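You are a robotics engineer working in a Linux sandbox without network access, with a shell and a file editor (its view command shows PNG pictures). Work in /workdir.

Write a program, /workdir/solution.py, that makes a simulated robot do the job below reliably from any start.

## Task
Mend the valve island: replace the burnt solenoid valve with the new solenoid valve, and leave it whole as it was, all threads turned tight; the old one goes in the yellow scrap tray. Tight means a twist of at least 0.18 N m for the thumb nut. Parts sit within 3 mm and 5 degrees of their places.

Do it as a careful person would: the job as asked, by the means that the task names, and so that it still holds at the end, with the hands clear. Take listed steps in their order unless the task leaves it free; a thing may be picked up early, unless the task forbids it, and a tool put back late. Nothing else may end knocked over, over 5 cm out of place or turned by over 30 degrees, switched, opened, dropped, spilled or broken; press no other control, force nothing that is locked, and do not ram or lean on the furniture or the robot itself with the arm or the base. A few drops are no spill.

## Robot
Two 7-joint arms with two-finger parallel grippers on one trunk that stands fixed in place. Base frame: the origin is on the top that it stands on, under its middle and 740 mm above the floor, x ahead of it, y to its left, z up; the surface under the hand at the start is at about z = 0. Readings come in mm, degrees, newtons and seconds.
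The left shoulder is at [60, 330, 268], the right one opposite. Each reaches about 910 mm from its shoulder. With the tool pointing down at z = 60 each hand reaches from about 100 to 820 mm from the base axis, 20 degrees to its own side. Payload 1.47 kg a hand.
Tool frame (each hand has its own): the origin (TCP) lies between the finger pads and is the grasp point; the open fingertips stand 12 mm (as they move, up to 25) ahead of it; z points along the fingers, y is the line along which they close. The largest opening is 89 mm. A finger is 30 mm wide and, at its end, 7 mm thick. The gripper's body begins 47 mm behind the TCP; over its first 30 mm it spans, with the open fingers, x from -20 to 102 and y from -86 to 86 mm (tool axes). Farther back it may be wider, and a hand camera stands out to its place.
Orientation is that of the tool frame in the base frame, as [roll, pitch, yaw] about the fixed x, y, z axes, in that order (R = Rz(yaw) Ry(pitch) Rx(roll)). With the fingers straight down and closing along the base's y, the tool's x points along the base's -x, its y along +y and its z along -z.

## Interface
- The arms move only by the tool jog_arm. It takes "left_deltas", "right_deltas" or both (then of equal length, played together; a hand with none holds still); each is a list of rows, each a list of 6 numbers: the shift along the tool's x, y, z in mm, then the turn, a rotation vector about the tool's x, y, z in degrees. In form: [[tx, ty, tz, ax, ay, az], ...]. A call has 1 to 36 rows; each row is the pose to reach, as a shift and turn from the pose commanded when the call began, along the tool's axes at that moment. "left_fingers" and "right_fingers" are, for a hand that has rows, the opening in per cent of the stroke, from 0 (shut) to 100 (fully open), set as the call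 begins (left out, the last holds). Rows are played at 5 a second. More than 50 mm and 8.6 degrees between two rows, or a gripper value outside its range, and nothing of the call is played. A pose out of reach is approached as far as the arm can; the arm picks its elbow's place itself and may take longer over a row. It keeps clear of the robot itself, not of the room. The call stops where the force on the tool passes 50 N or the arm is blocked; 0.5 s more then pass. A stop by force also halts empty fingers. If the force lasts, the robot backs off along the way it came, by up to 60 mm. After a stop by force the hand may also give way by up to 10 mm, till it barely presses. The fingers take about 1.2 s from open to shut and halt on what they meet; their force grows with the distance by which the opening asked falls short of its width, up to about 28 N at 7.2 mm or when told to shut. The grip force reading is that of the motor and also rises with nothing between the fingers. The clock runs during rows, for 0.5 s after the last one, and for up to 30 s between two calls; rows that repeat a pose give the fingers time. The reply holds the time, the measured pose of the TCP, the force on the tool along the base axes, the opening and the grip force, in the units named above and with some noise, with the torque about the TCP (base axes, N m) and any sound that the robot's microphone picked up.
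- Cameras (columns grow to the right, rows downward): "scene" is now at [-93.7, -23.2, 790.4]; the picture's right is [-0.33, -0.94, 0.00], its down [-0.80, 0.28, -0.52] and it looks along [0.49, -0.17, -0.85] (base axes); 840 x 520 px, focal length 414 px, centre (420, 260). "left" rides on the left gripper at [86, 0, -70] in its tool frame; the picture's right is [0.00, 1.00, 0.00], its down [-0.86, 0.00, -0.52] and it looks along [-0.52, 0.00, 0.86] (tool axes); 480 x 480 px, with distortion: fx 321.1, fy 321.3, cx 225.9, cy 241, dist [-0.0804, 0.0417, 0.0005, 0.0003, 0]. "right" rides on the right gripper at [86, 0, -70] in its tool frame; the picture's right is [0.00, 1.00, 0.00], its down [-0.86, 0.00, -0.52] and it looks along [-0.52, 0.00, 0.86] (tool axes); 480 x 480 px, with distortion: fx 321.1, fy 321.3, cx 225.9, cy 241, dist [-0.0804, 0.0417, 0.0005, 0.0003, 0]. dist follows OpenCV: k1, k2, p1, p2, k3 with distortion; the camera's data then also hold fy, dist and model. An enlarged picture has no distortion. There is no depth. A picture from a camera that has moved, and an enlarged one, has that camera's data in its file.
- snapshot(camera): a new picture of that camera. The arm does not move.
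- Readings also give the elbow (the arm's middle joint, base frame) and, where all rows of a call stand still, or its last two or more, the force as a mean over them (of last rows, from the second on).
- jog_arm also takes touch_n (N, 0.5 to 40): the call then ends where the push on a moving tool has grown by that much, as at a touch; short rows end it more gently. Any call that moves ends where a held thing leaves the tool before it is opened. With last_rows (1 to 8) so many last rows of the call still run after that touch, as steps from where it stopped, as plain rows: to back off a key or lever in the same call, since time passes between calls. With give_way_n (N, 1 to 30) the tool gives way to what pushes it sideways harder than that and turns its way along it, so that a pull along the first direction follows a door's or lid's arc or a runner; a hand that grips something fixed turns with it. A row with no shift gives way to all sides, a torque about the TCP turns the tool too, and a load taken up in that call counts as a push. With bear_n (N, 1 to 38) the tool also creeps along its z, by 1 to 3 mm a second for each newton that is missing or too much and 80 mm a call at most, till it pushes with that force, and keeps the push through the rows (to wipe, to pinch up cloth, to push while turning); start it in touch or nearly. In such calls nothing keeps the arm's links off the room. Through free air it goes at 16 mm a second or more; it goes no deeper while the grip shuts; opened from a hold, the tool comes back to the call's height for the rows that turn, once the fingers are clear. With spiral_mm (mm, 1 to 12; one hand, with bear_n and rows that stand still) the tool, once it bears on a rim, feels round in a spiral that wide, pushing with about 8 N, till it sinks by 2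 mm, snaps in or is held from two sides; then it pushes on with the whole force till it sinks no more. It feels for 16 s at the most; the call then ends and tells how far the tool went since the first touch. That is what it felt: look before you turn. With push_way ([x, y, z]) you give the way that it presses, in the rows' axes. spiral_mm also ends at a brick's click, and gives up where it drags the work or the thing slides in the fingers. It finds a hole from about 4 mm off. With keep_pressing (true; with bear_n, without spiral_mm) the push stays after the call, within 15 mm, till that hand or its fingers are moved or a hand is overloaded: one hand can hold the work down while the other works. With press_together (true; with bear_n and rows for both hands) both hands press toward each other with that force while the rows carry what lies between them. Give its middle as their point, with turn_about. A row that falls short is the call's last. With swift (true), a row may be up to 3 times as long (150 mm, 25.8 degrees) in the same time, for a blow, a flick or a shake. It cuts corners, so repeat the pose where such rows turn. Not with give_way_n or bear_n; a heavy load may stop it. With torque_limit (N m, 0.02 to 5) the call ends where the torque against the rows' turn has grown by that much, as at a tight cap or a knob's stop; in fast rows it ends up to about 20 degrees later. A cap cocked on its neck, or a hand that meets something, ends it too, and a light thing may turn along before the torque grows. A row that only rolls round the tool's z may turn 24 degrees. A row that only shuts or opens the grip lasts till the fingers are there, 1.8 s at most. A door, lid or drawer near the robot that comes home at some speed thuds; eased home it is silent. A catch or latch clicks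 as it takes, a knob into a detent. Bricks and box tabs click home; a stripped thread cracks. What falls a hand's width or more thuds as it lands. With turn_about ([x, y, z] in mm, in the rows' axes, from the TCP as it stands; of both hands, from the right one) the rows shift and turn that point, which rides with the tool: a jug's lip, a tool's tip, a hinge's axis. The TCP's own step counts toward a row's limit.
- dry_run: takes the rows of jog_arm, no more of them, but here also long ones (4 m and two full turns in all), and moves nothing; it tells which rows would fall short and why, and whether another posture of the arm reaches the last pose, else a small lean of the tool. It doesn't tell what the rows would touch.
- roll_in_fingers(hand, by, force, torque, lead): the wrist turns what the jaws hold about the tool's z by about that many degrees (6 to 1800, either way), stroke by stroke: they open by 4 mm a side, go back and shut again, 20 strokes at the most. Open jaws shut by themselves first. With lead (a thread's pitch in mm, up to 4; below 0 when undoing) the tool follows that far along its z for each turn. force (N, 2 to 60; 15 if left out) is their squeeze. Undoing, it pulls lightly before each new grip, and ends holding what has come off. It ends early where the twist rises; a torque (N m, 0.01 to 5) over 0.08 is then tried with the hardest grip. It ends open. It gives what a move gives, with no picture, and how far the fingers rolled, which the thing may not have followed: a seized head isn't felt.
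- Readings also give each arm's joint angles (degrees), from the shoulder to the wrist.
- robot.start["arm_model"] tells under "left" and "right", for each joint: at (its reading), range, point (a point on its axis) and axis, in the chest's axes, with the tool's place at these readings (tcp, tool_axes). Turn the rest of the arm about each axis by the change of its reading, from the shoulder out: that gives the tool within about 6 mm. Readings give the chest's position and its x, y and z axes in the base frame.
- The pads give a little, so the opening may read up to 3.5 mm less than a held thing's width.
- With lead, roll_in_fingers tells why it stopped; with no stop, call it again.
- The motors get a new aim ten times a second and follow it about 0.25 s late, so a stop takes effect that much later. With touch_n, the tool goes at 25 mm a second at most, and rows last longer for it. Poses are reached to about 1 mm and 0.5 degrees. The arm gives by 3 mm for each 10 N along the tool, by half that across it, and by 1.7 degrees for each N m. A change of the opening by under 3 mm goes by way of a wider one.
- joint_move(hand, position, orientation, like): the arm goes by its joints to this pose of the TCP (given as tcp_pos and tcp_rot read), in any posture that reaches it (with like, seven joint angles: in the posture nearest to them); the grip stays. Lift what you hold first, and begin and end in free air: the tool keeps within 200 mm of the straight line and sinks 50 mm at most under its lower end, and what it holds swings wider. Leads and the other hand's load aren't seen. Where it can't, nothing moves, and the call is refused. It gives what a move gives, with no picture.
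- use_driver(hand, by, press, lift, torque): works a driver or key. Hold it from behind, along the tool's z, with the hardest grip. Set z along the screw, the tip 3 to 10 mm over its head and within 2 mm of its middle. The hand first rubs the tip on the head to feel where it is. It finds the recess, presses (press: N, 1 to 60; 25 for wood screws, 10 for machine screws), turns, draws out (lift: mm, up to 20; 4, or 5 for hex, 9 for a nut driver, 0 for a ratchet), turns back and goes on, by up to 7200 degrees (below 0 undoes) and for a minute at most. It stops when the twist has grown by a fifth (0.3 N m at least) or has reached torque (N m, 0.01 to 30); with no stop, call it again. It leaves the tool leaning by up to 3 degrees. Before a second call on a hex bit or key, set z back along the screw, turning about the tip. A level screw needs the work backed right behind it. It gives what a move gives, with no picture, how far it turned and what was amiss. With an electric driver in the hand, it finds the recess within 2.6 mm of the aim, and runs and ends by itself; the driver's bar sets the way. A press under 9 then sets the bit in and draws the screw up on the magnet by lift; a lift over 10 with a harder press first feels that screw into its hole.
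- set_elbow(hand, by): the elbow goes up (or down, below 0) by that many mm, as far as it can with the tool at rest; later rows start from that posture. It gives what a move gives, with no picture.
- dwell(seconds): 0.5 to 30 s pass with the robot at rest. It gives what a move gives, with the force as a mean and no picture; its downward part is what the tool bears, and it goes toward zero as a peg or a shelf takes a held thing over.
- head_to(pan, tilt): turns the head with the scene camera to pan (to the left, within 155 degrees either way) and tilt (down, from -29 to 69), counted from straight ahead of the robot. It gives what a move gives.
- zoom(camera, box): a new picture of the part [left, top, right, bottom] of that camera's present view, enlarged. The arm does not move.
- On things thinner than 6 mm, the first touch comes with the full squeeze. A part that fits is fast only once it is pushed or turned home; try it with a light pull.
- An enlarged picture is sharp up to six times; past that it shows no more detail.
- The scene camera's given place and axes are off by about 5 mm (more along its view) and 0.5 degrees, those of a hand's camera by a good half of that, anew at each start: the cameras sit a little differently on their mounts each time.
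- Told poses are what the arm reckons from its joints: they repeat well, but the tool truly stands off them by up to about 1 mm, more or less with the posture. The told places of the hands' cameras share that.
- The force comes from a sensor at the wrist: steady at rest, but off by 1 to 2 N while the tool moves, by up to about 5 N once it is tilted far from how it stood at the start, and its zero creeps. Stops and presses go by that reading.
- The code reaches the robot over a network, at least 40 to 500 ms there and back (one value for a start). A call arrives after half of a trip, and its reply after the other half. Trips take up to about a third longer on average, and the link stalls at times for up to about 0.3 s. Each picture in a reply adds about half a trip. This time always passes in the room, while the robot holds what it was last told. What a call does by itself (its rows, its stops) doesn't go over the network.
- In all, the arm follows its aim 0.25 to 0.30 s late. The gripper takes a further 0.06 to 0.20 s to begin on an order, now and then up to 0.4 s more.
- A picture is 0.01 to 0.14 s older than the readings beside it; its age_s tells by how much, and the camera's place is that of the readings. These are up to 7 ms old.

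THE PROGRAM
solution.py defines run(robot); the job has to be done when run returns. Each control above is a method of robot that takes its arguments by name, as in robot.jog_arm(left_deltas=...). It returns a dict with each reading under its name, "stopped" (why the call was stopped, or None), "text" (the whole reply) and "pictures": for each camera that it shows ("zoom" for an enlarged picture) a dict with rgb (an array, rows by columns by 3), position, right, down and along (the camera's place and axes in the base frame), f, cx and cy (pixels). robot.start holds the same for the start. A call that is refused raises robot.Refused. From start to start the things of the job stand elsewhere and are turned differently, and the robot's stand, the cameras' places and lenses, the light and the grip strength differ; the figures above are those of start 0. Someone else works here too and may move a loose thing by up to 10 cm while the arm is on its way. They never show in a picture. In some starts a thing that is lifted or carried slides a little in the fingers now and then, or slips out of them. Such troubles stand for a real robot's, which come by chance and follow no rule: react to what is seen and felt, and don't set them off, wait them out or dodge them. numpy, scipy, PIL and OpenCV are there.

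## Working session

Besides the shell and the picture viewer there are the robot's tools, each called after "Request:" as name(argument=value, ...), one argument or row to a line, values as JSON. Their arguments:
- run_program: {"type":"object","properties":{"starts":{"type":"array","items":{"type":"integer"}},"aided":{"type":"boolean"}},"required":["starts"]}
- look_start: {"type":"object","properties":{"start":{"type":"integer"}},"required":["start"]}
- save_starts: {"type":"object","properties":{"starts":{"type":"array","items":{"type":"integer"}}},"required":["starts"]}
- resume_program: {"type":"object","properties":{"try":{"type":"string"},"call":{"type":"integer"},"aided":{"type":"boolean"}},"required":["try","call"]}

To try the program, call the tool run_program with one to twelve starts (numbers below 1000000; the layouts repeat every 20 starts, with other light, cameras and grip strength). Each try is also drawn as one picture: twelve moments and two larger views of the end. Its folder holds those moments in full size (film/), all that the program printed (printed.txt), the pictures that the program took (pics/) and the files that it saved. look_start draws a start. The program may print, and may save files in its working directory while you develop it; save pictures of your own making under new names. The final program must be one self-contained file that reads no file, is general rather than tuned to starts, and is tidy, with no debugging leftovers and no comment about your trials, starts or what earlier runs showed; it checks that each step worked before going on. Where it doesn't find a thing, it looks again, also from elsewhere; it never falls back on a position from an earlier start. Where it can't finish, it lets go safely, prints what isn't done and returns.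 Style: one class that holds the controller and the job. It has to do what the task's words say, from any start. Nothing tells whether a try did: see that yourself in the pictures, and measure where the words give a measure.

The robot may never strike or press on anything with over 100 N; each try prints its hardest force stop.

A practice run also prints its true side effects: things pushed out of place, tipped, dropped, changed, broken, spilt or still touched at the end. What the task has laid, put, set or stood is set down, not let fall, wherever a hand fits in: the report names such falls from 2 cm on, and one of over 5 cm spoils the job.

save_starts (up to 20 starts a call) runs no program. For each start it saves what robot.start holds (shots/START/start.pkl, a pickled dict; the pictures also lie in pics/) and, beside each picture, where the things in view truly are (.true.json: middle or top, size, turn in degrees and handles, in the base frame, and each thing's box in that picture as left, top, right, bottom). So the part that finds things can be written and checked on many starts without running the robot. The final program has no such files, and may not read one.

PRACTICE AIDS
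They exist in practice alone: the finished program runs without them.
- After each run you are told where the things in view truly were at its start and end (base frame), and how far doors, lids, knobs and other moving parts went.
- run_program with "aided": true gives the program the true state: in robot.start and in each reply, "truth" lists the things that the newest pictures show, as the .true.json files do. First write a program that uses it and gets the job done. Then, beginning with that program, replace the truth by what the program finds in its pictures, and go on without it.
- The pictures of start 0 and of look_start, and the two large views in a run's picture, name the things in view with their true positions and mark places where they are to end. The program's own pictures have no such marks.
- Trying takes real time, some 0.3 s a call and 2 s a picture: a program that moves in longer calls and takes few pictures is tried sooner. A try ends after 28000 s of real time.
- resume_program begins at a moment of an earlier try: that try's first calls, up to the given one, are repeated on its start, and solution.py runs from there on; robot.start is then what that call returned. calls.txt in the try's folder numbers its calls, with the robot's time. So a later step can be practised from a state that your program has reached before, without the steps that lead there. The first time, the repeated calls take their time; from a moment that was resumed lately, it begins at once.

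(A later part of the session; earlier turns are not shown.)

```bash
cd /workdir && cat src/a_head* src/b_motion*
```

```text
"""Mend the valve island: swap the burnt solenoid valve for the new one.

Lengths are in mm, angles in degrees, and poses are 4 x 4 matrices in the base frame.
The island's frame lies on the table under the middle of the clamp bar, with x from
valve A to valve E and y toward the contact bridge. A part's frame lies under its foot.
"""
import heapq
import itertools

import cv2
import numpy as np
from scipy.optimize import least_squares
from scipy.spatial.transform import Rotation

inv = np.linalg.inv
norm = np.linalg.norm


def frame(x=0.0, y=0.0, z=0.0, rx=0.0, ry=0.0, rz=0.0):
    """The pose made of a shift and a rotation vector."""
    pose = np.eye(4)
    pose[:3, :3] = cv2.Rodrigues(np.radians([rx, ry, rz], dtype=float))[0]
    pose[:3, 3] = x, y, z
    return pose


def unframe(pose):
    return np.r_[pose[:3, 3], Rotation.from_matrix(pose[:3, :3]).as_rotvec(degrees=True)]


def apply(pose, points):
    return np.asarray(points, float) @ pose[:3, :3].T + pose[:3, 3]


def raised(pose, by):
    return frame(z=by) @ pose


def backed(tool, by):
    """A tool's pose drawn upward in the plane of its fingers."""
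    way = [0, 0, 1] - tool[:3, 1] * tool[2, 1]
    return frame(*by * way / norm(way)) @ tool


def tilt(pose):
    return np.degrees(np.arccos(np.clip(pose[2, 2], -1, 1)))


def wrap(angle):
    return (angle + 180.0) % 360.0 - 180.0


def bearing(vector):
    return np.degrees(np.arctan2(vector[1], vector[0]))


def block(low, high, bevel=0.0):
    """The corners of a box with bevelled edges."""
    low, high = np.array(low, float), np.array(high, float)
    signs = np.array(list(itertools.product((-1, 1), repeat=3)))
    halves = [(high - low) / 2 - bevel * (1 - axis) for axis in np.eye(3)]
    return np.unique(np.vstack([(low + high) / 2 + signs * half for half in halves]), axis=0)


def drum(x, y, *rings):
    """The points of upright circles, each given as (radius, height)."""
    turn = np.linspace(0, 2 * np.pi, 24, endpoint=False)
    return np.vstack([np.c_[x + r * np.cos(turn), y + r * np.sin(turn), 0 * turn + z] for r, z in rings])


def moved(shape, pose):
    return [(hue, apply(pose, points), solid) for hue, points, solid in shape]


def corners(shape):
    return np.vstack([points for _, points, _ in shape])


def landed(shape, pose):
    """A shape's pose let down onto the table."""
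    return raised(pose, -apply(pose, corners(shape))[:, 2].min())


def beads(start, end, radius, count=5):
    """A row of spheres, each as (x, y, z, radius)."""
    return np.c_[np.linspace(start, end, count), np.full(count, radius)]


def lowest(pose, spheres):
    return (apply(pose, spheres[:, :3])[:, 2] - spheres[:, 3]).min()


def tip_reach(opening):
    """How far the fingertips stand ahead of the TCP."""
    return np.interp(opening, (0, 20, 40, 62, 89), (24.6, 25.2, 24.0, 20.4, 12.4))


def gripper(opening):
    """Spheres that cover a hand and its camera, in the tool's frame."""
    half, tip = opening / 2, tip_reach(opening)
    finger = np.array([(15, half, tip, 0), (15, half + 7, tip, 0), (10, half + 3, tip - 5, 5), (7, half + 6, tip - 22, 9)])
    side = np.vstack([finger, finger * [-1, 1, 1, 1], (0, half + 14, -35, 16), (0, half + 22, -62, 22), (78, 22, -72, 26)])
    return np.vstack([side, side * [1, -1, 1, 1], beads((0, 0, -105), (0, 0, -250), 52, 4)])


# A shape is a list of convex marks, its body first: (what sets it off from its surround, its points, is it solid).
YELLOW, RED, BLUE, LIGHT, DARK, ANY = range(6)
SLOTS = {"valve A": -64, "valve B": -32, "valve C": 0, "valve D": 32, "valve E": 64}
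NUTS = ("nut at A", "nut at E")
VALVES = ("new valve", "burnt valve")
LONG = ("bridge", "bar")


def valve_shape(body_hue, coil_hue):
    return [(body_hue, block((-10, -28, 9.5), (10, 28, 33), 1.5), True),
            (coil_hue, block((-10, 6, 33), (10, 28, 49), 1.5), True),
            (LIGHT, block((-5.6, 13, 49.2), (-2.4, 21, 49.2)), False),
            (LIGHT, block((2.4, 13, 49.2), (5.6, 21, 49.2)), False),
            (YELLOW, drum(0, -14, (4, 1), (4, 9), (3, 0)), True),
            (YELLOW, drum(0, 14, (3, 1), (3, 9), (2, 0)), True)]


NUT = [(YELLOW, drum(0, 0, (11.6, 4), (12.6, 5), (12.6, 14), (11.6, 15)), True),
       (DARK, drum(0, 0, (3.2, 15)), False),
       (ANY, drum(0, 0, (7, 0), (7, 4)), True),
       (DARK, drum(0, 0, (3.2, 0)), False)]
SHAPES = {
    "bridge": [(ANY, block((-96, -10, 10), (96, 10, 28), 2), True),
               (YELLOW, drum(-88, 0, (3, 1), (3, 10), (2, 0)), True),
               (YELLOW, drum(88, 0, (2, 1), (2, 10), (1.2, 0)), True)]
              + [(YELLOW, drum(x + 7, 0, (2, 28.2)), False) for x in SLOTS.values()]
              + [(LIGHT, block((x - 10, -6, 28), (x + 2, 6, 28)), False) for x in SLOTS.values()],
    "bar": [(ANY, block((-124, -8, 0), (124, 8, 6), 0.6), True),
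            (RED, block((-25, -6, 6), (25, 6, 22), 2.5), True)]
           + [(DARK, drum(x, 0, (3.5, 5.5)), False) for x in (-112, 112)],
    NUTS[0]: NUT,
    NUTS[1]: NUT,
    "new valve": valve_shape(BLUE, DARK),
    "burnt valve": valve_shape(RED, ANY),
    "tray": [(YELLOW, np.vstack([drum(x, y, (10, 30), (4, 0)) for x in (-58.5, 58.5) for y in (-68.5, 68.5)]), True)],
    "leaflet": [(LIGHT, block((-210, 0, 0), (210, 2, 310)), True)],
}
HOMES = {"bridge": frame(0, 29, 64), "bar": frame(0, 0, 58), NUTS[0]: frame(-112, 0, 64), NUTS[1]: frame(112, 0, 64),
         **{name: frame(x, 12, 25) for name, x in SLOTS.items()}}
SHAPES["island"] = (moved(SHAPES["bridge"], HOMES["bridge"]) + moved(SHAPES["bar"][1:2], HOMES["bar"])
                    + moved(NUT[:2], HOMES[NUTS[0]]) + moved(NUT[:2], HOMES[NUTS[1]]))
SHAPES["valve row"] = [mark for name in SLOTS for mark in moved(valve_shape(ANY, ANY)[:4], HOMES[name])]

# The boxes that a thing fills, each as its lowest and its highest corner.
SOLIDS = {name: np.array([(points.min(0), points.max(0)) for _, points, solid in shape if solid])
          for name, shape in SHAPES.items()}
SOLIDS.update(dict.fromkeys(SLOTS, SOLIDS["new valve"]))
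SOLIDS["tray"] = np.array([((-69, -79, 0), (69, 79, 4)), ((-69, -79, 0), (-58, 79, 30)), ((58, -79, 0), (69, 79, 30)),
                           ((-69, -79, 0), (69, -68, 30)), ((-69, 68, 0), (69, 79, 30))])
SOLIDS["manifold"] = np.array([((-130, -26, 0), (130, 54, 34)), ((-150, -16, 0), (150, 44, 4)), ((-69, 54, 0), (69, 112, 26)),
                               ((-95, 20, 34), (-81, 38, 74)), ((-116, -4, 34), (-108, 4, 78)),
                               ((81, 20, 34), (95, 38, 74)), ((108, -4, 34), (116, 4, 78))])
LEVELS = (0, 34, 60, 74)    # the heights on which a fallen part may come to rest

# For each part: the TCP's height over its foot in the grip, its width between the fingers,
# and how far over its seat it first meets the island.
GRIPS = {"bridge": (38.5, 20, 10), "bar": (33, 12, 20),
         **dict.fromkeys(NUTS, (28, 25, 14)), **dict.fromkeys(VALVES, (39.5, 56, 9))}

# The ways in which each part can lie on the table, upright first.
FACES = [frame(rx=rx, ry=ry) for rx, ry in ((0, 0), (90, 0), (-90, 0), (180, 0), (0, 90), (0, -90))]
RESTS = {name: [landed(SHAPES[name], face) for face in faces]
         for names, faces in ((LONG, FACES[:4]), (NUTS, FACES + [frame(rx=42)]), (VALVES, FACES + [frame(rx=155)]))
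         for name in names}


def extent(name):
    """Points over the box that a part fills."""
    low, high = SOLIDS[name][:, 0].min(0), SOLIDS[name][:, 1].max(0)
    return np.vstack([np.linspace((low[0], y, z), (high[0], y, z), 21)
                      for y in np.linspace(low[1], high[1], 3) for z in (low[2], high[2])])


HANDS = ("left", "right")
OTHER = {"left": "right", "right": "left"}
DOWN = frame(rx=180)    # the tool pointing down, with its camera toward x
PADS = frame(z=18)      # the middle of a grip in the tool's frame
WRIST_TURN = 140        # how far the last joint is turned either way
HOVER = 55              # how far over a grip the hand stands to look
TRAY_FLOOR = 4
TURNING_HEIGHT = 33     # of the TCP over a nut's seat while it turns the nut
PITCH = 1.0             # of the nuts' thread
THREAD = 5.7            # how far a nut rises before it is off its thread
TIGHT, FIRM = 0.25, 0.42    # the twists (N m) that a nut has to withstand, and that it is given at most
LIKELY = 0.45           # the share of a thing's outline that a picture has to show


class ValveIslandMender:
    """The controller and the job.

    A step that cannot be done raises RuntimeError. A part that gets away, and has to be looked for
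    and taken anew, raises InterruptedError.
    """

    def __init__(self, robot):
        self.robot = robot
        self.reading = dict(robot.start)
        self.aim = {hand: self.tool(hand) for hand in HANDS}        # the commanded poses
        self.lenses, self.mount = {}, {}        # each camera's whole view, and its pose on what carries it
        for camera, picture in robot.start["pictures"].items():
            self.note_camera(camera, picture)
        self.hand = self.worker = HANDS[0]      # the hand now in use, and the one that works on the island
        self.island = np.eye(4)
        self.lies = {}                          # the pose of each thing that is not in the hand
        self.homes = {}                         # the pose of each part in its seat
        self.held, self.width = None, 0.0
        self.grip = self.seems = np.eye(4)      # the held part's pose in the tool's frame, and how a picture showed it
        self.cells, self.bare = None, None      # a grid over the table, and where it was seen to be empty


    # ------------------------------------------------------------------ moving

    def call(self, control, **arguments):
        reply = getattr(self.robot, control)(**arguments)
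        self.reading.update(reply)
        return reply

    def read(self, name, hand=None):
        return np.array(self.reading[f"{hand or self.hand}_{name}"], float)

    def tool(self, hand=None):
        """The measured pose of a hand."""
        pose = frame(*self.read("tcp_pos", hand))
        pose[:3, :3] = Rotation.from_euler("xyz", self.read("tcp_rot", hand), degrees=True).as_matrix()
        return pose

    def rows(self, poses):
        return {self.hand + "_deltas": [unframe(inv(self.aim[self.hand]) @ pose).tolist() for pose in poses]}

    def play(self, poses, opening=None, **options):
        """Take the tool through these poses, with the fingers at an opening. Tells whether it got to the last."""
        if opening is not None:
            options[self.hand + "_fingers"] = float(np.clip((opening + 0.6) / 0.9, 0, 100)) if opening else 0
        for first in range(0, len(poses), 36):
            part = poses[first:first + 36]
            reply = self.call("jog_arm", **self.rows(part), **options)
            short = reply["stopped"] or "out of reach" in reply["text"]
            self.aim[self.hand] = self.tool() if short or "bear_n" in options else part[-1]
            self.check_held()
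            if short:
                return False
        return True

    def line(self, goal, step=40.0):
        start = self.aim[self.hand]
        way = unframe(inv(start) @ goal)
        count = int(max(norm(way[:3]) / step, norm(way[3:]) / 8)) + 1
        return [start @ frame(*way * share) for share in np.arange(1, count + 1) / count]

    def move(self, goal, step=40.0, opening=None):
        """Go straight to a pose through free air."""
        if not self.play(self.line(goal, step) + [goal], opening):
            raise InterruptedError("The hand met something on its way.")

    def feel(self, by, force, step=2.0):
        """Go up or down until the push has grown by a force. Tells whether it has."""
        start = self.aim[self.hand]
        goal = backed(start, by)
        if self.play(self.line(goal, step) + [goal], touch_n=force):
            return False
        self.aim[self.hand] = backed(start, (self.tool() - start)[:3, 3] @ (goal - start)[:3, 3] / by)
        return True

    def weigh(self, pose):
        """Go to a pose close by, and tell the upward force on the tool at rest there."""
        self.play(self.line(pose, 2.0) + [pose] * 3)
        return self.read("ft_force")[2]

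    def fingers(self, opening):
        self.play([self.aim[self.hand]], opening)

    def check_held(self):
        stop = str(self.reading.get("stopped"))
        if self.held and ("left the tool" in stop or self.read("opening") < max(self.width - 5, self.width / 2)):
            name, self.held = self.held, None
            self.lies[name] = landed(SHAPES[name], self.tool() @ self.grip)
            raise InterruptedError(f"The {name} slipped out of the fingers.")

    def ways(self, start, angles, goal):
        """The clear ways from a pose and its posture to a goal, lowest first: straight up, by the joints, straight down.

        Each is given as the poses before and after the move by the joints, and the posture after it.
        """
        final = self.posture(self.hand, goal)
        for height in (0, 70, 95, 115, 135, 160, 200, 260, 340, 450) if final is not None else ():
            first, last = (raised(pose, max(0.0, height - pose[2, 3])) for pose in (start, goal))
            ends = self.posture(self.hand, first, angles), self.posture(self.hand, last)
            if (ends[0] is not None and ends[1] is not None
                    and all(self.clearance_in_passing(turn) > (12 if self.held else 6) for turn in np.linspace(*ends, 16))
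                    and all(self.clearance_from_robot(self.hand, turn) > 5 for turn in np.linspace(ends[1], final, 5))):
                yield first, last, ends[1]

    def reach(self, goal, detours=(0.5, 0, 1)):
        """Go to a pose by a clear way, if need be with a detour high in front of the arm. Tells whether there is one."""
        start = self.aim[self.hand]
        for first, last, angles in self.ways(start, self.read("joint angles"), goal):
            if first[2, 3] > self.aim[self.hand][2, 3]:
                self.move(first)
            if self.swing(last, angles):
                if last[2, 3] > goal[2, 3]:
                    self.move(goal)
                return True
        for share in detours:
            azimuth = self.azimuth(start) + share * wrap(self.azimuth(goal) - self.azimuth(start))
            hub = frame(*self.base(), rz=azimuth) @ frame(310, 0, 220) @ DOWN
            if self.room(hub) > 12 and any(self.ways(hub, self.posture(self.hand, hub), goal)) and self.reach(hub, ()):
                return self.reach(goal, ())
        return False

    def travel(self, goal):
        if not self.reach(goal):
            raise RuntimeError("there is no clear way for the arm")

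    def swing(self, goal, angles):
        """Go to a pose by the joints. Tells whether the robot takes that order."""
        turn = Rotation.from_matrix(goal[:3, :3]).as_euler("xyz", degrees=True)
        try:
            reply = self.call("joint_move", hand=self.hand, position=goal[:3, 3].tolist(),
                              orientation=turn.tolist(), like=angles.tolist())
        except self.robot.Refused:
            return False
        self.aim[self.hand] = self.tool() if reply["stopped"] else goal
        self.check_held()
        if reply["stopped"]:
            raise InterruptedError("The hand met something on its way.")
        return True

    def park(self, hand):
        """Draw a hand up high toward the place where it began, out of the way and out of the head's view."""
        self.hand = hand
        way = (self.robot.start[hand + "_tcp_pos"] - self.base()) * [1, 1, 0]
        goal = frame(*self.base() + 280 * way / norm(way) + [0, 0, 590])
        if self.lies:
            self.travel(goal @ frame(rz=bearing(way)) @ DOWN)
        else:
            goal[:3, :3] = self.aim[hand][:3, :3]
            self.move(goal, 48)

    # ------------------------------------------------------------------ the arms and the room around them

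    def base(self, hand=None):
        return np.array(self.robot.start["arm_model"][hand or self.hand]["point"][0]) * [1, 1, 0]

    def azimuth(self, pose, hand=None):
        return bearing(pose[:3, 3] - self.base(hand))

    def links(self, hand, angles):
        """The tool's pose, and each joint's place and axis, at these joint angles."""
        arm = self.robot.start["arm_model"][hand]
        pose = frame(*self.robot.start["chest position"])
        places, axes = [], []
        for place, axis, turn in zip(np.array(arm["point"]), np.array(arm["axis"]), angles - arm["at"]):
            places.append(apply(pose, place))
            axes.append(pose[:3, :3] @ axis)
            spin = frame(0, 0, 0, *axis * turn)
            spin[:3, 3] = place - spin[:3, :3] @ place
            pose = pose @ spin
        tool = frame(*arm["tcp"])
        tool[:3, :3] = np.transpose(arm["tool_axes"])
        return pose @ tool, np.array(places), np.array(axes)

    def posture(self, hand, goal, near=None):
        """Joint angles that reach a pose, or None: those nearest to some given ones, else with the elbow on top."""
        arm = self.robot.start["arm_model"][hand]
        sense, azimuth = np.sign(arm["axis"][0][2]), self.azimuth(goal @ frame(z=-200), hand)
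        angles = near
        if near is None:
            angles = np.array([sense * azimuth, -20, 0, 130, 0, 70, sense * wrap(azimuth - bearing(goal[:3, 0]))])
        for _ in range(40):
            tool, places, axes = self.links(hand, angles)
            error = np.r_[(goal - tool)[:3, 3] / 200, np.radians(unframe(goal @ inv(tool))[3:])]
            if norm(error) < 2e-3:
                low, high = np.transpose(arm["range"])
                turned = near is None and abs(angles[6]) > WRIST_TURN + 4
                return None if turned or np.any(angles < low + 2) or np.any(angles > high - 2) else angles
            slopes = np.vstack([np.cross(axes, tool[:3, 3] - places).T / 200, axes.T])
            slopes[:, 2] *= near is not None
            step = slopes.T @ np.linalg.solve(slopes @ slopes.T + 1e-4 * np.eye(6), error)
            angles = angles + np.degrees(step) * min(1.0, 0.3 / np.abs(step).max())
        return None

    def bulk(self, hand, angles, spheres):
        """Spheres that cover an arm: its column, its links, and these ones that ride on the tool."""
        tool, places, axes = self.links(hand, angles)
        shoulder, elbow, wrist = places[1], places[3], places[4]
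        column = np.vstack([beads(self.base(hand), shoulder, 55), beads(shoulder, shoulder - 80 * axes[1], 55, 2)])
        links = np.vstack([beads(shoulder - 40 * axes[1], elbow, 62), beads(elbow, wrist, 55, 7)])
        return column, links, np.c_[apply(tool, spheres[:, :3]), spheres[:, 3]]

    def gaps(self, points, name):
        """How far each point is from a thing."""
        local = apply(inv(self.lies[name]), points)[..., None, :]
        return norm(local - np.clip(local, SOLIDS[name][:, 0], SOLIDS[name][:, 1]), axis=-1).min(-1)

    def clearance_from_robot(self, hand, angles, spheres=gripper(89)):
        """How near an arm with these spheres on its tool comes to the other arm, the head's stand or its own column."""
        other = OTHER[hand]
        column, links, riders = self.bulk(hand, angles, spheres)
        robot = np.vstack([*self.bulk(other, self.read("joint angles", other), gripper(self.read("opening", other))),
                           beads((0, 0, 20), (0, 0, 110), 52, 3),
                           beads((0, 0, 120), self.mount["scene"][:3, 3], 22, 20)])
        return min((norm(mine[:, None, :3] - theirs[:, :3], axis=2) - mine[:, 3:] - theirs[:, 3]).min()
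                   for mine, theirs in ((np.vstack([links, riders]), robot), (riders, column)))

    def clearance(self, hand, angles, spheres, without=None):
        """How near such an arm comes to the things, all but one, or to the rest of the robot."""
        arm = np.vstack(self.bulk(hand, angles, spheres)[1:])
        gaps = [(self.gaps(arm[:, :3], name) - arm[:, 3]).min() for name in self.lies if name != without]
        return min(gaps + [self.clearance_from_robot(hand, angles, spheres)])

    def clearance_in_passing(self, angles):
        """The clearance of the arm in use with what it holds, also from the table."""
        spheres = gripper(self.read("opening"))
        if self.held:
            spheres = np.vstack([spheres, np.pad(apply(self.grip, extent(self.held)), ((0, 0), (0, 1)))])
        return min(self.clearance(self.hand, angles, spheres), lowest(self.links(self.hand, angles)[0], spheres))

    def room(self, pose):
        """The clearance of the arm in use with the tool passing a pose; far below zero if it cannot get there."""
        angles = self.posture(self.hand, pose)
        return -999.0 if angles is None else self.clearance_in_passing(angles)

    def room_to_grip(self, hand, pose, opening, name):
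        """The clearance of an arm that has its open fingers round a part."""
        angles = self.posture(hand, pose)
        return -999.0 if angles is None else self.clearance(hand, angles, gripper(opening), name)
```

```bash
cd /workdir && cat src/c_vision* src/d_find*
```

```text
    # ------------------------------------------------------------------ seeing

    @staticmethod
    def lens(picture):
        return {"f": picture["f"], "centre": np.array([picture["cx"], picture["cy"]]),
                "size": np.array(picture["rgb"].shape[1::-1])}

    def carrier(self, camera):
        return self.tool(camera) if camera in HANDS else np.eye(4)

    def note_camera(self, camera, picture):
        pose = frame(*picture["position"])
        axes = np.transpose([picture["right"], picture["down"], picture["along"]])
        pose[:3, :3] = Rotation.from_matrix(axes).as_matrix()
        self.lenses[camera], self.mount[camera] = self.lens(picture), inv(self.carrier(camera)) @ pose

    def make_view(self, picture, camera):
        """A picture with its camera's pose, its colour channels and the fingers in it."""
        rgb = cv2.GaussianBlur(picture["rgb"].astype(np.float32), (0, 0), 1.0)
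        tint = rgb / (rgb.mean(2, keepdims=True) + 1)
        greyish = np.ptp(tint, axis=2) < 0.45
        if greyish.mean() > 0.1:
            rgb /= np.maximum(np.median(tint[greyish], axis=0), 0.5)
        r, g, b = rgb.transpose(2, 0, 1)
        top = rgb.max(2) + 20
        light = np.log(rgb.mean(2) + 15)
        light = (light - np.median(light)) / 0.5
        channels = np.dstack([(np.minimum(r, g) - b) / top / 0.3, (r - np.maximum(g, b)) / top / 0.4,
                              (b - np.maximum(r, (r + g) / 2)) / top / 0.3, light])
        channels[..., :3] = np.maximum(channels[..., :3], 0)
        view = {**self.lens(picture), "camera": self.carrier(camera) @ self.mount[camera],
                "channels": channels.astype(np.float32), "hiding": []}
        if camera in HANDS:
            half = self.read("opening", camera) / 2
            tip = tip_reach(2 * half)
            fingers = [((-16, half, tip - 44), (16, half + 8, tip + 1)), ((-11, half, -60), (11, half + 15, tip - 9)),
                       ((-12, half, -60), (12, half + 50, tip - 38))]
            view["hiding"] = [(self.tool(camera) @ side, np.array(box, float))
                              for side in (np.eye(4), frame(rz=180)) for box in fingers]
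        return view

    @staticmethod
    def project(view, points):
        """The pixels of points that are given in the camera's frame."""
        return view["centre"] + view["f"] * points[..., :2] / np.maximum(points[..., 2:], 1.0)

    @staticmethod
    def cast(view, pixels, height):
        """Where the rays through these pixels come down to a height."""
        flat = (np.asarray(pixels, float) - view["centre"]) / view["f"]
        rays = np.concatenate([flat, np.ones_like(flat[..., :1])], -1) @ view["camera"][:3, :3].T
        eye = view["camera"][:3, 3]
        return eye + rays * (height - eye[2]) / np.minimum(rays[..., 2:], -1e-3)

    @staticmethod
    def sample(view, pixels):
        """The channels at these pixels."""
        flat = pixels.reshape(-1, 2).astype(np.float32)
        count = len(flat)
        flat = np.resize(flat, (count // 512 + 1, 512, 2))
        values = cv2.remap(view["channels"], flat, None, cv2.INTER_LINEAR, borderMode=cv2.BORDER_REPLICATE)
        return values.reshape(-1, 4)[:count].reshape(*pixels.shape[:-1], 4)

    @staticmethod
    def in_picture(view, pixels, margin=3):
        return np.all((pixels > margin) & (pixels < view["size"] - 1 - margin), axis=-1)

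    @staticmethod
    def behind(points, eye, box):
        """Which of the points a box hides from the eye, all in the box's frame."""
        way = eye - points
        way[np.abs(way) < 1e-9] = 1e-9
        ends = (box[:, None] - points) / way
        return np.maximum(ends.min(0).max(1), 0) < np.minimum(ends.max(0).min(1), 1)

    def outline(self, view, shape, pose):
        """Visible points on the outlines of a shape's marks, with their outward normals and hues."""
        to_camera = inv(view["camera"]) @ pose
        found = []
        for index, (hue, points, _) in enumerate(shape):
            seen = apply(to_camera, points)
            if seen[:, 2].min() < 15:
                continue
            pixels = self.project(view, seen)
            hull = cv2.convexHull(pixels.astype(np.float32), returnPoints=False)[:, 0]
            sides = pixels[np.roll(hull, -1)] - pixels[hull]
            lengths = np.maximum(norm(sides, axis=1), 1e-6)
            count = int(np.clip(lengths.sum() / 8, 12, 64))
            dues = np.minimum(lengths, lengths.sum() / 8)
            along = (np.arange(count) + 0.5) * dues.sum() / count
            side = np.searchsorted(np.cumsum(dues), along)
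            share = ((along - np.cumsum(dues)[side]) / dues[side] + 1)[:, None]
            places = points[hull[side]] * (1 - share) + points[np.roll(hull, -1)[side]] * share
            normals = sides[side][:, ::-1] * [1, -1] / lengths[side, None]
            found.append(np.c_[places, normals, np.full(count, hue), np.full(count, index)])
        found = np.vstack(found + [np.zeros((0, 7))])
        places = found[:, :3]
        keep = self.in_picture(view, self.project(view, apply(to_camera, places)))
        for index, (_, points, solid) in enumerate(shape):
            if solid:
                box = np.array([points.min(0) + 0.6, points.max(0) - 0.6])
                keep &= (found[:, 6] == index) | ~self.behind(places, inv(to_camera)[:3, 3], box)
        for place, box in view["hiding"]:
            keep &= ~self.behind(apply(inv(place) @ pose, places), apply(inv(place), view["camera"][:3, 3]), box)
        return places[keep], found[keep, 3:5], found[keep, 5].astype(int)

    def edges(self, view, shape, pose, reach):
        """For each outline point the best edge within reach (mm) of it, and how clear that edge is."""
        places, normals, hues = self.outline(view, shape, pose)
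        seen = apply(inv(view["camera"]) @ pose, places)
        pixels = self.project(view, seen)
        scale = view["f"] / seen[:, 2]
        steps = np.linspace(-1, 1, 41)
        offsets = steps * np.maximum(reach * scale, 2.0)[:, None]
        gap = np.maximum(2.0, 0.15 * reach * scale)[:, None]
        inner, outer = (self.sample(view, pixels[:, None] + normals[:, None] * (offsets + sign * gap)[..., None])
                        for sign in (-1, 1))
        drop = inner - outer
        drop = np.dstack([drop, -drop[..., LIGHT], norm(drop * [0.7, 0.7, 0.7, 1.5], axis=2)])
        drop = drop[np.arange(len(hues)), :, hues]
        strength = np.tanh(np.maximum(drop, 0) / 0.8) * np.exp(-0.7 * steps ** 2)
        peak = strength.argmax(1)
        near = np.abs(offsets - np.take_along_axis(offsets, peak[:, None], 1)) <= 1.5 * gap
        weights = near * np.maximum(drop - 0.6 * np.take_along_axis(drop, peak[:, None], 1), 0) + 1e-9
        offset = (weights * offsets).sum(1) / weights.sum(1)
        return {"places": places, "normals": normals, "hues": hues, "scale": scale, "miss": offset / scale,
                "pixels": pixels + normals * offset[:, None],
                "clear": np.clip(np.take_along_axis(drop, peak[:, None], 1)[:, 0] / 0.3, 0, 1)}

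    def fit(self, views, shape, model, spread, reaches):
        """Fit model(x, view) -> (pose of the shape, pose of the camera) to the edges in the views.

        spread is how far each of x is expected to lie from zero. Returns x and the share
        of the outline that the pictures bear out.
        """
        spread = np.array(spread, float)
        x = np.zeros(len(spread))

        def measure(reach):
            poses = [model(x, view) for view in views]
            return [self.edges({**view, "camera": camera}, shape, pose, reach)
                    for view, (pose, camera) in zip(views, poses)]

        def misfit(x, found, soft):
            rows = []
            for view, edge in zip(views, found):
                pose, camera = model(x, view)
                gap = self.project(view, apply(inv(camera) @ pose, edge["places"])) - edge["pixels"]
                gap = (gap * edge["normals"]).sum(1) / edge["scale"] / soft
                rows.append(edge["clear"] * np.sign(gap) * np.sqrt(np.log1p(gap ** 2)))
            return np.concatenate(rows + [x / spread])

        for reach in reaches:
            x = least_squares(misfit, x, args=(measure(reach), reach / 4), x_scale=spread, max_nfev=12).x
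        found = measure(1.5 * reaches[-1])
        borne = np.concatenate([edge["clear"] * (np.abs(edge["miss"]) < 0.8 * reaches[-1]) for edge in found])
        return x, borne.sum() / (len(borne) + 10)

    def fit_pose(self, views, shape, guess, axes, spread, reaches):
        """Refine a pose by shifts along and turns about the given axes; one with no spread is left out."""
        free = np.flatnonzero(spread)

        def model(x, view):
            return axes @ frame(*x @ np.eye(6)[free]) @ inv(axes) @ guess, view["camera"]

        x, score = self.fit(views, shape, model, np.array(spread)[free], reaches)
        return model(x, views[0])[0], score

    def fit_flat(self, views, shape, guesses, reaches):
        """Refine poses of a shape that may only have been pushed and turned on its support. The best comes first."""
        fits = [self.fit_pose(views, shape, guess, frame(*guess[:3, 3]), (10, 10, 0, 0, 0, 10), reaches)
                for guess in guesses]
        return sorted(fits, key=lambda fit: -fit[1])

    @staticmethod
    def patches(view, hue):
        """The patches of a hue, as (middle, number of pixels)."""
        _, _, stats, middles = cv2.connectedComponentsWithStats((view["channels"][..., hue] > 0.55).astype(np.uint8))
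        return [(middle, count) for middle, count in zip(middles[1:], stats[1:, 4]) if count >= 6]

    def guesses(self, view, shape, rest, around, radius, count):
        """The likeliest poses of a resting shape: one of its coloured marks is laid on a patch of that hue."""
        shape = moved(shape, rest)
        foot = corners(shape)[:, 2].min()
        marks = [(hue, points) for hue, points, _ in shape if hue != ANY and points[:, 2].mean() > foot + 4.5]
        probes = []
        for hue, points in marks:
            middle = points.mean(0)
            spokes = (points - middle)[::max(1, len(points) // 12)]
            outside = spokes * [1, 1, 0] * (1 + 7 / np.maximum(norm(spokes[:, :2], axis=1, keepdims=True), 1))
            weight = np.sqrt(np.ptp(points, axis=0).max()) * (1.0 if hue <= BLUE else 0.3)
            probes.append((hue, middle + np.array([0.4 * spokes, 0.8 * spokes, outside]), weight))
        anchors = [(hue, points.mean(0), np.prod(np.sort(np.ptp(points, axis=0))[1:]))
                   for hue, points in marks if hue <= BLUE]
        turns = np.arange(0, 360, 1.5)
        spins = Rotation.from_euler("z", turns[:, None], degrees=True).as_matrix()
        ranked = []
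        for hue, middle, size in anchors:
            for pixel, pixel_count in self.patches(view, hue) if size > max(size for *_, size in anchors) / 3 else []:
                place = self.cast(view, pixel, middle[2])
                area = pixel_count * (apply(inv(view["camera"]), place)[2] / view["f"]) ** 2
                if not 0.15 < area / size < 3 or norm((place - around)[:2]) > radius + norm(middle[:2]):
                    continue
                origins = place - spins @ middle
                score = np.zeros(len(turns))
                for kind, spots, weight in probes:
                    spots = origins[:, None, None] + np.einsum("tij,knj->tkni", spins, spots)
                    pixels = self.project(view, apply(inv(view["camera"]), spots))
                    value = self.sample(view, pixels)[..., min(kind, LIGHT)] * (-1 if kind == DARK else 1)
                    value = np.where(self.in_picture(view, pixels), np.clip(value, 0, 1), 0.2)
                    score += weight * value.mean(2) @ [0.5, 0.5, -0.7]
                score[norm((origins - around)[:, :2], axis=1) > radius] = -1
                for _ in range(4):
                    best = score.argmax()
                    if score[best] > 0:
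                        ranked.append((score[best], frame(*origins[best], rz=turns[best]) @ rest))
                    score[np.abs(wrap(turns - turns[best])) < 25] = -1
        kept = []
        for _, pose in sorted(ranked, key=lambda entry: -entry[0]):
            if len(kept) < count and all(norm(unframe(inv(other) @ pose)) > 6 for other in kept):
                kept.append(pose)
        return kept


    def look(self, name=None, pose=None, margin=12.0, camera=None):
        """A new view from the hand in use or from the head: enlarged round a thing, if one is named."""
        camera = camera or self.hand
        lens = self.lenses[camera]
        box = np.r_[0, 0, lens["size"]]
        if name:
            seen = apply(inv(self.carrier(camera) @ self.mount[camera]) @ pose, corners(SHAPES[name]))
            pixels = np.clip(self.project(lens, seen), 0, lens["size"])
            half = np.ptp(pixels, axis=0).max() / 2 + margin * lens["f"] / max(seen[:, 2].mean(), 50)
            half = np.clip(half, 45, lens["size"].min() / 2)
            middle = np.clip((pixels.min(0) + pixels.max(0)) / 2, half, lens["size"] - half)
            box = np.r_[middle - half, middle + half]
        reply = self.call("zoom", camera=camera, box=[int(edge) for edge in box])
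        view = self.make_view(reply["pictures"]["zoom"], camera)
        if self.held and name != self.held:
            view["hiding"] += [(self.tool() @ self.grip, box + [[-1], [1]]) for box in SOLIDS[self.held]]
        if "manifold" in self.lies:
            view["hiding"].append((self.island, SOLIDS["manifold"][0] + [[1], [-1]]))
        return view

    # ------------------------------------------------------------------ finding

    def seated(self, name, pose):
        """Whether a part that lies so is in its seat, or on the way into it."""
        if name not in self.homes:
            return False
        offset = inv(self.homes[name]) @ pose
        return norm(offset[:2, 3]) < 4 and -3 < offset[2, 3] < GRIPS[name][2] - 2 and tilt(offset) < 10

    def plausible(self, name, pose):
        """Whether a thing can lie so: in its seat, or where no other one is, and on the table or on something level."""
        points = apply(pose, corners(SHAPES[name]))
        others = [other for other in self.lies if other != name]
        borne = name == "island" or points[:, 2].min() < 6 or any(
            self.gaps(points, other).min() < 20 for other in others if other != "leaflet")
        return self.seated(name, pose) or borne and all(self.gaps(points.mean(0), other) > 3 for other in others)

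    def explained(self, name, view, pose):
        """Whether the line of sight through a guess of a thing meets another one, which it may well show instead."""
        eye, middle = view["camera"][:3, 3], apply(pose, corners(SHAPES[name]).mean(0))
        end = eye + (middle - eye) * eye[2] / max(eye[2] - middle[2], 1)
        return any(self.gaps(np.linspace(eye, end, 150), other).min() < 3 for other in self.lies if other != name)

    def conjectures(self, name, view, rests, around, radius, count):
        return [guess for rest in rests for guess in self.guesses(view, SHAPES[name], rest, around, radius, count)
                if self.plausible(name, guess)]

    @staticmethod
    def propped(name, pose):
        """By how much a part's corners stand off the nearest way of lying flat on the table."""
        return min(np.abs(apply(pose - rest, corners(SHAPES[name]))[:, 2]).max() for rest in RESTS[name])

    def identify(self, name, views, rests, guess, finest):
        """The pose of a thing near a guess that the views bear out best, and how well. Lying flat is the likelier."""
        shape = SHAPES[name]
        reaches = (25, 20, 12, 6, 4) if name == "tray" else (10, 5, 2.5, finest)
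        guesses = [pose for view in views[:2]
                   for pose in self.conjectures(name, view, rests, guess[:3, 3], 60, 2 if rests[1:] else 4)]
        if rests[1:] and name in self.homes and norm((guess - self.homes[name])[:2, 3]) < 60:
            guesses += [raised(self.homes[name], by) for by in range(0, GRIPS[name][2] + 1, 5)]
        fits = self.fit_flat(views, shape, [guess] + guesses, reaches)
        if rests[1:]:
            askew = [self.fit_pose(views, shape, pose, pose @ frame(*corners(shape).mean(0)), (8,) * 6, (10,) + reaches)
                     for pose, _ in fits[:5]]
            fits = ([(pose, score - (0.07 if self.propped(name, pose) > 3 else 0.25)) for pose, score in askew]
                    + [(pose, score) for pose, score in fits if self.propped(name, pose) < 0.1])
        return max(fits, key=lambda fit: fit[1] * self.plausible(name, fit[0]))

    def recognise(self, name, camera, rests=(np.eye(4),), near=None, wrong=()):
        """Look for a thing, and closer at each likely place but the wrong ones. Returns its pose, or None."""
        view = self.look(camera=camera)
        guesses = self.conjectures(name, view, rests, self.island[:3, 3], 1000, 60)
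        if near is not None:
            guesses.sort(key=lambda guess: norm((guess - near)[:2, 3]) + 1000 * self.explained(name, view, guess))
        tried = list(wrong)
        for guess in guesses:
            if len(tried) < len(wrong) + 6 and all(norm((guess - other)[:3, 3]) > 35 for other in tried):
                tried.append(guess)
                pose, score = self.identify(name, [self.look(name, guess, 40, camera)], rests, guess,
                                            1.8 if camera == "scene" else 1.2)
                if score > (0.35 if name == "island" else LIKELY) and self.plausible(name, pose):
                    return pose
        return None

    def stations(self, place, height, leans):
        """Poses from which the hand's camera looks down on a place, each from another side."""
        for heading in (0, 120, -120, 60, -60, 180):
            spot = frame(*place[:3, 3] * [1, 1, 0.5], rz=self.azimuth(place) + heading)
            poses = [spot @ frame(ry=-lean) @ frame(z=height) @ DOWN for lean in leans]
            yield from itertools.islice((pose for pose in poses if self.room(pose) > 15), 1)

    def examine(self, name, rests, guess):
        """Look at a part from several sides to see how it lies. Returns its pose, or None if it is not that part."""
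        views = []
        for station in self.stations(guess, 210 if name in LONG else 160, (-10, 10, 35)):
            if len(views) < 3 and self.reach(station):
                views.append(self.look(name, guess, 25))
        if len(views) < 2:
            return guess
        pose, score = self.identify(name, views, rests, guess, 1.0)
        return pose if score > LIKELY else None

    def viewpoints(self, place):
        """Bring cameras to bear on a place and then on all of the table, naming each when it is ready."""
        if place is not None:
            for station in itertools.islice(self.stations(place, 230, (10, -20, 35)), 3):
                if self.reach(station):
                    yield self.hand
        yield "scene"
        for turn in (0, -50, 50, -100, 100):
            if self.overlook(turn):
                yield self.hand
        self.park(self.hand)
        yield from self.head_round()

    def head_round(self):
        """Turn the head from side to side, beginning where it is, naming its camera each time it is ready."""
        yield "scene"
        for pan in (0, -50, 50, 100, -100):
            self.call("head_to", pan=pan, tilt=58)
            self.note_camera("scene", self.call("snapshot", camera="scene")["pictures"]["scene"])
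            yield "scene"

    def overlook(self, turn):
        """Hold the hand's camera high over the table, so far round from the island. Tells whether that is possible."""
        pose = frame(*self.base(), rz=self.azimuth(self.island) + turn) @ frame(330, 0, 310, ry=-20) @ DOWN
        return self.room(pose) > 20 and self.reach(pose)

    def search(self, name):
        """Find a thing that is not where it was thought to be, or whose place is not known yet."""
        self.use(self.worker)
        last, wrong = self.lies.get(name), []
        rests = [raised(rest, level) for level in LEVELS for rest in RESTS[name]] if name in RESTS else [np.eye(4)]
        for camera in self.viewpoints(last):
            guess = self.recognise(name, camera, rests, last, wrong)
            if guess is None:
                continue
            pose = self.examine(name, rests, guess) if name in RESTS else guess
            if pose is not None:
                if name == "bar" and pose[:3, 0] @ last[:3, 0] < 0:     # it is alike from both ends
                    pose = pose @ frame(rz=180)
                if name in NUTS:        # it is round, so its x may as well be level
                    pose = pose @ frame(rz=bearing(pose[2]) - 90)
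                self.lies[name] = pose
                return
            wrong.append(guess)
        raise RuntimeError(f"the {name} is nowhere to be seen")

    def find_island(self):
        for camera in self.head_round():
            pose = self.recognise("island", camera)
            if pose is not None:
                return self.set_island(pose)
        raise RuntimeError("the valve island is nowhere to be seen")

    def set_island(self, pose):
        self.island = self.lies["manifold"] = pose
        self.homes = {name: pose @ home for name, home in HOMES.items()}
        self.lies.update(self.homes)

    def find_leaflet(self, view):
        """Find the leaflet that leans behind the island, by its light face against the table."""
        across, up = np.linspace(-200, 200, 14), np.linspace(15, 150, 5)
        rim = np.vstack([np.c_[across, 0 * across, 0 * across, 0 * across, 0 * across, -np.ones(14)]]
                        + [np.c_[0 * up + 210 * side, 0 * up, up, 0 * up + side, 0 * up, 0 * up] for side in (-1, 1)])
        pairs = np.array([rim[:, :3] - 8 * rim[:, 3:], rim[:, :3] + 8 * rim[:, 3:]])
        leans = [frame(rz=turn) @ frame(rx=-27) for turn in range(-30, 31, 3)]
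        places = np.array(list(itertools.product(range(-300, 301, 10), range(90, 301, 10), [0])))
        points = np.array([apply(lean, pairs) for lean in leans])[:, None] + places[:, None, None]
        pixels = self.project(view, apply(inv(view["camera"]) @ self.island, points))
        light = self.sample(view, pixels)[..., LIGHT]
        contrast = np.clip(light[:, :, 0] - light[:, :, 1], -0.3, 0.8).mean(2)
        turn, place = np.unravel_index(contrast.argmax(), contrast.shape)
        if contrast.max() > 0.3:
            guess = self.island @ frame(*places[place]) @ leans[turn]
            self.lies["leaflet"] = self.fit_flat([view], SHAPES["leaflet"], [guess], (12, 8))[0][0]

    def note_table(self, view):
        """Mark the cells that look like the table round the island as bare."""
        seen = apply(inv(view["camera"]), self.cells)
        pixels = self.project(view, seen)
        shown = self.in_picture(view, pixels) & (seen[..., 2] > 50)
        colour = self.sample(view, pixels)
        known = shown & (self.bare if self.bare.any() else np.abs(self.gaps(self.cells, "manifold") - 70) < 40)
        if known.sum() > 30:
            self.bare |= shown & np.all(np.abs(colour - np.median(colour[known], axis=0)) < [0.3, 0.3, 0.3, 0.6], axis=-1)

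    def inspect_island(self):
        """Views of the island from several sides, and those in which it was found with its pose there."""
        stations = [(180, -10, 29, 200, "bridge"), (180, 0, 29, 135, "bridge"), (180, -112, 0, 150, NUTS[0]),
                    (90, 0, 20, 190, "bridge"), (-90, 0, 38, 190, "bridge"),
                    (0, 112, 0, 150, NUTS[1]), (0, 0, 29, 135, "bridge"), (0, 10, 29, 200, "bridge")]
        views, sightings = [], []
        for heading, x, y, z, name in stations:
            station = self.island @ frame(x, y, z, rz=heading) @ DOWN
            if self.room(station) < 8 or not self.reach(station):
                continue
            views.append(self.look(name, self.homes[name], 16 if sightings else 30))
            if name == "bridge":
                guesses = [self.island] + self.guesses(views[-1], SHAPES["island"], np.eye(4), self.island[:3, 3], 70, 2)
                pose, score = self.fit_flat(views[-1:], SHAPES["island"], guesses, (10, 6, 3, 1.5))[0]
                if score > LIKELY:
                    sightings.append((views[-1], pose))
                    self.set_island(frame(*(pose - self.island)[:3, 3] / len(sightings)) @ self.island
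                                    if sightings[1:] else pose)
        return views, sightings

    def calibrate(self):
        """Work out the island's pose and the hand camera's true place from views of the island."""
        views, sightings = self.inspect_island()
        spread, spots = np.array([3, 3, 3, 0.3, 0.3, 0.3, 10, 10, 3]), block((-60, 0, 80), (60, 30, 90))

        def model(x, view):
            return self.island @ frame(x[6], x[7], rz=x[8]), view["camera"] @ frame(*x[:6])

        def pixels(view, pose, camera):
            return self.project(view, apply(inv(camera) @ pose, spots)).ravel() * 150 / view["f"]

        def misfit(x):
            return np.concatenate([pixels(view, *model(x, view)) - pixels(view, pose, view["camera"])
                                   for view, pose in sightings] + [x / spread])

        rough = least_squares(misfit, 0 * spread, loss="soft_l1").x
        x, score = self.fit(views, SHAPES["island"], lambda x, view: model(x + rough, view), spread,
                            (4, 2.5, 1.5, 0.8, 0.8)) if len(sightings) > 2 else (0, 0)
        if score < 0.7:
            raise RuntimeError("the valve island cannot be measured")
        self.mount[self.hand] = self.mount[self.hand] @ frame(*(x + rough)[:6])
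        self.set_island(model(x + rough, views[0])[0])

    def survey(self):
        """Learn where everything is."""
        for hand in HANDS:
            self.park(hand)
        self.find_island()
        self.hand = self.worker = min(HANDS, key=lambda hand: norm(self.base(hand) - self.island[:3, 3]))
        grid = np.mgrid[-600:601:10, -380:91:10, 0:1][..., 0].transpose(1, 2, 0)
        self.cells, self.bare = apply(self.island, grid), np.zeros(grid.shape[:2], bool)
        view = self.look(camera="scene")
        self.find_leaflet(view)
        self.note_table(view)
        for name in ("new valve", "tray"):
            pose = self.recognise(name, "scene")
            if pose is not None:
                self.lies[name] = pose
        glimpsed = self.island
        self.calibrate()
        shift = frame(*(self.island - glimpsed)[:3, 3])
        self.mount["scene"] = shift @ self.mount["scene"]
        self.cells = apply(shift, self.cells)
        self.lies.update({name: shift @ self.lies[name] for name in ("leaflet", "new valve", "tray") if name in self.lies})
        for turn in (-45, 45):
            if self.overlook(turn):
                self.note_table(self.look())
        for name in ("new valve", "tray"):
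            if name not in self.lies:
                self.search(name)

    def find_burnt_valve(self):
        """Find the one valve in the row that is not blue, and its seat."""
        self.use(self.worker)
        tops = np.array([[(x + dx, y, 58) for dx in (-5, 0, 5) for y in (-12, -4, 4, 12)] for x in SLOTS.values()])
        for heading, x in ((0, 0), (180, 0), (0, 30), (180, -30)):
            if not self.reach(self.island @ frame(x, 5, 150, rz=heading) @ DOWN):
                continue
            view = self.look("valve row", self.island)
            row = self.fit_pose([view], SHAPES["valve row"], self.island, self.island, (1, 1, 0, 0, 0, 0), (4, 2.5, 1.5, 0.8))[0]
            blue = np.median(self.sample(view, self.project(view, apply(inv(view["camera"]) @ row, tops)))[..., BLUE], axis=1)
            if np.sum(blue < 0.4 * np.median(blue)) == 1:
                slot = list(SLOTS)[blue.argmin()]
                del self.lies[slot]
                self.lies["burnt valve"] = self.homes["burnt valve"] = self.homes["new valve"] = row @ HOMES[slot]
                return
        raise RuntimeError("no valve looks burnt")
```

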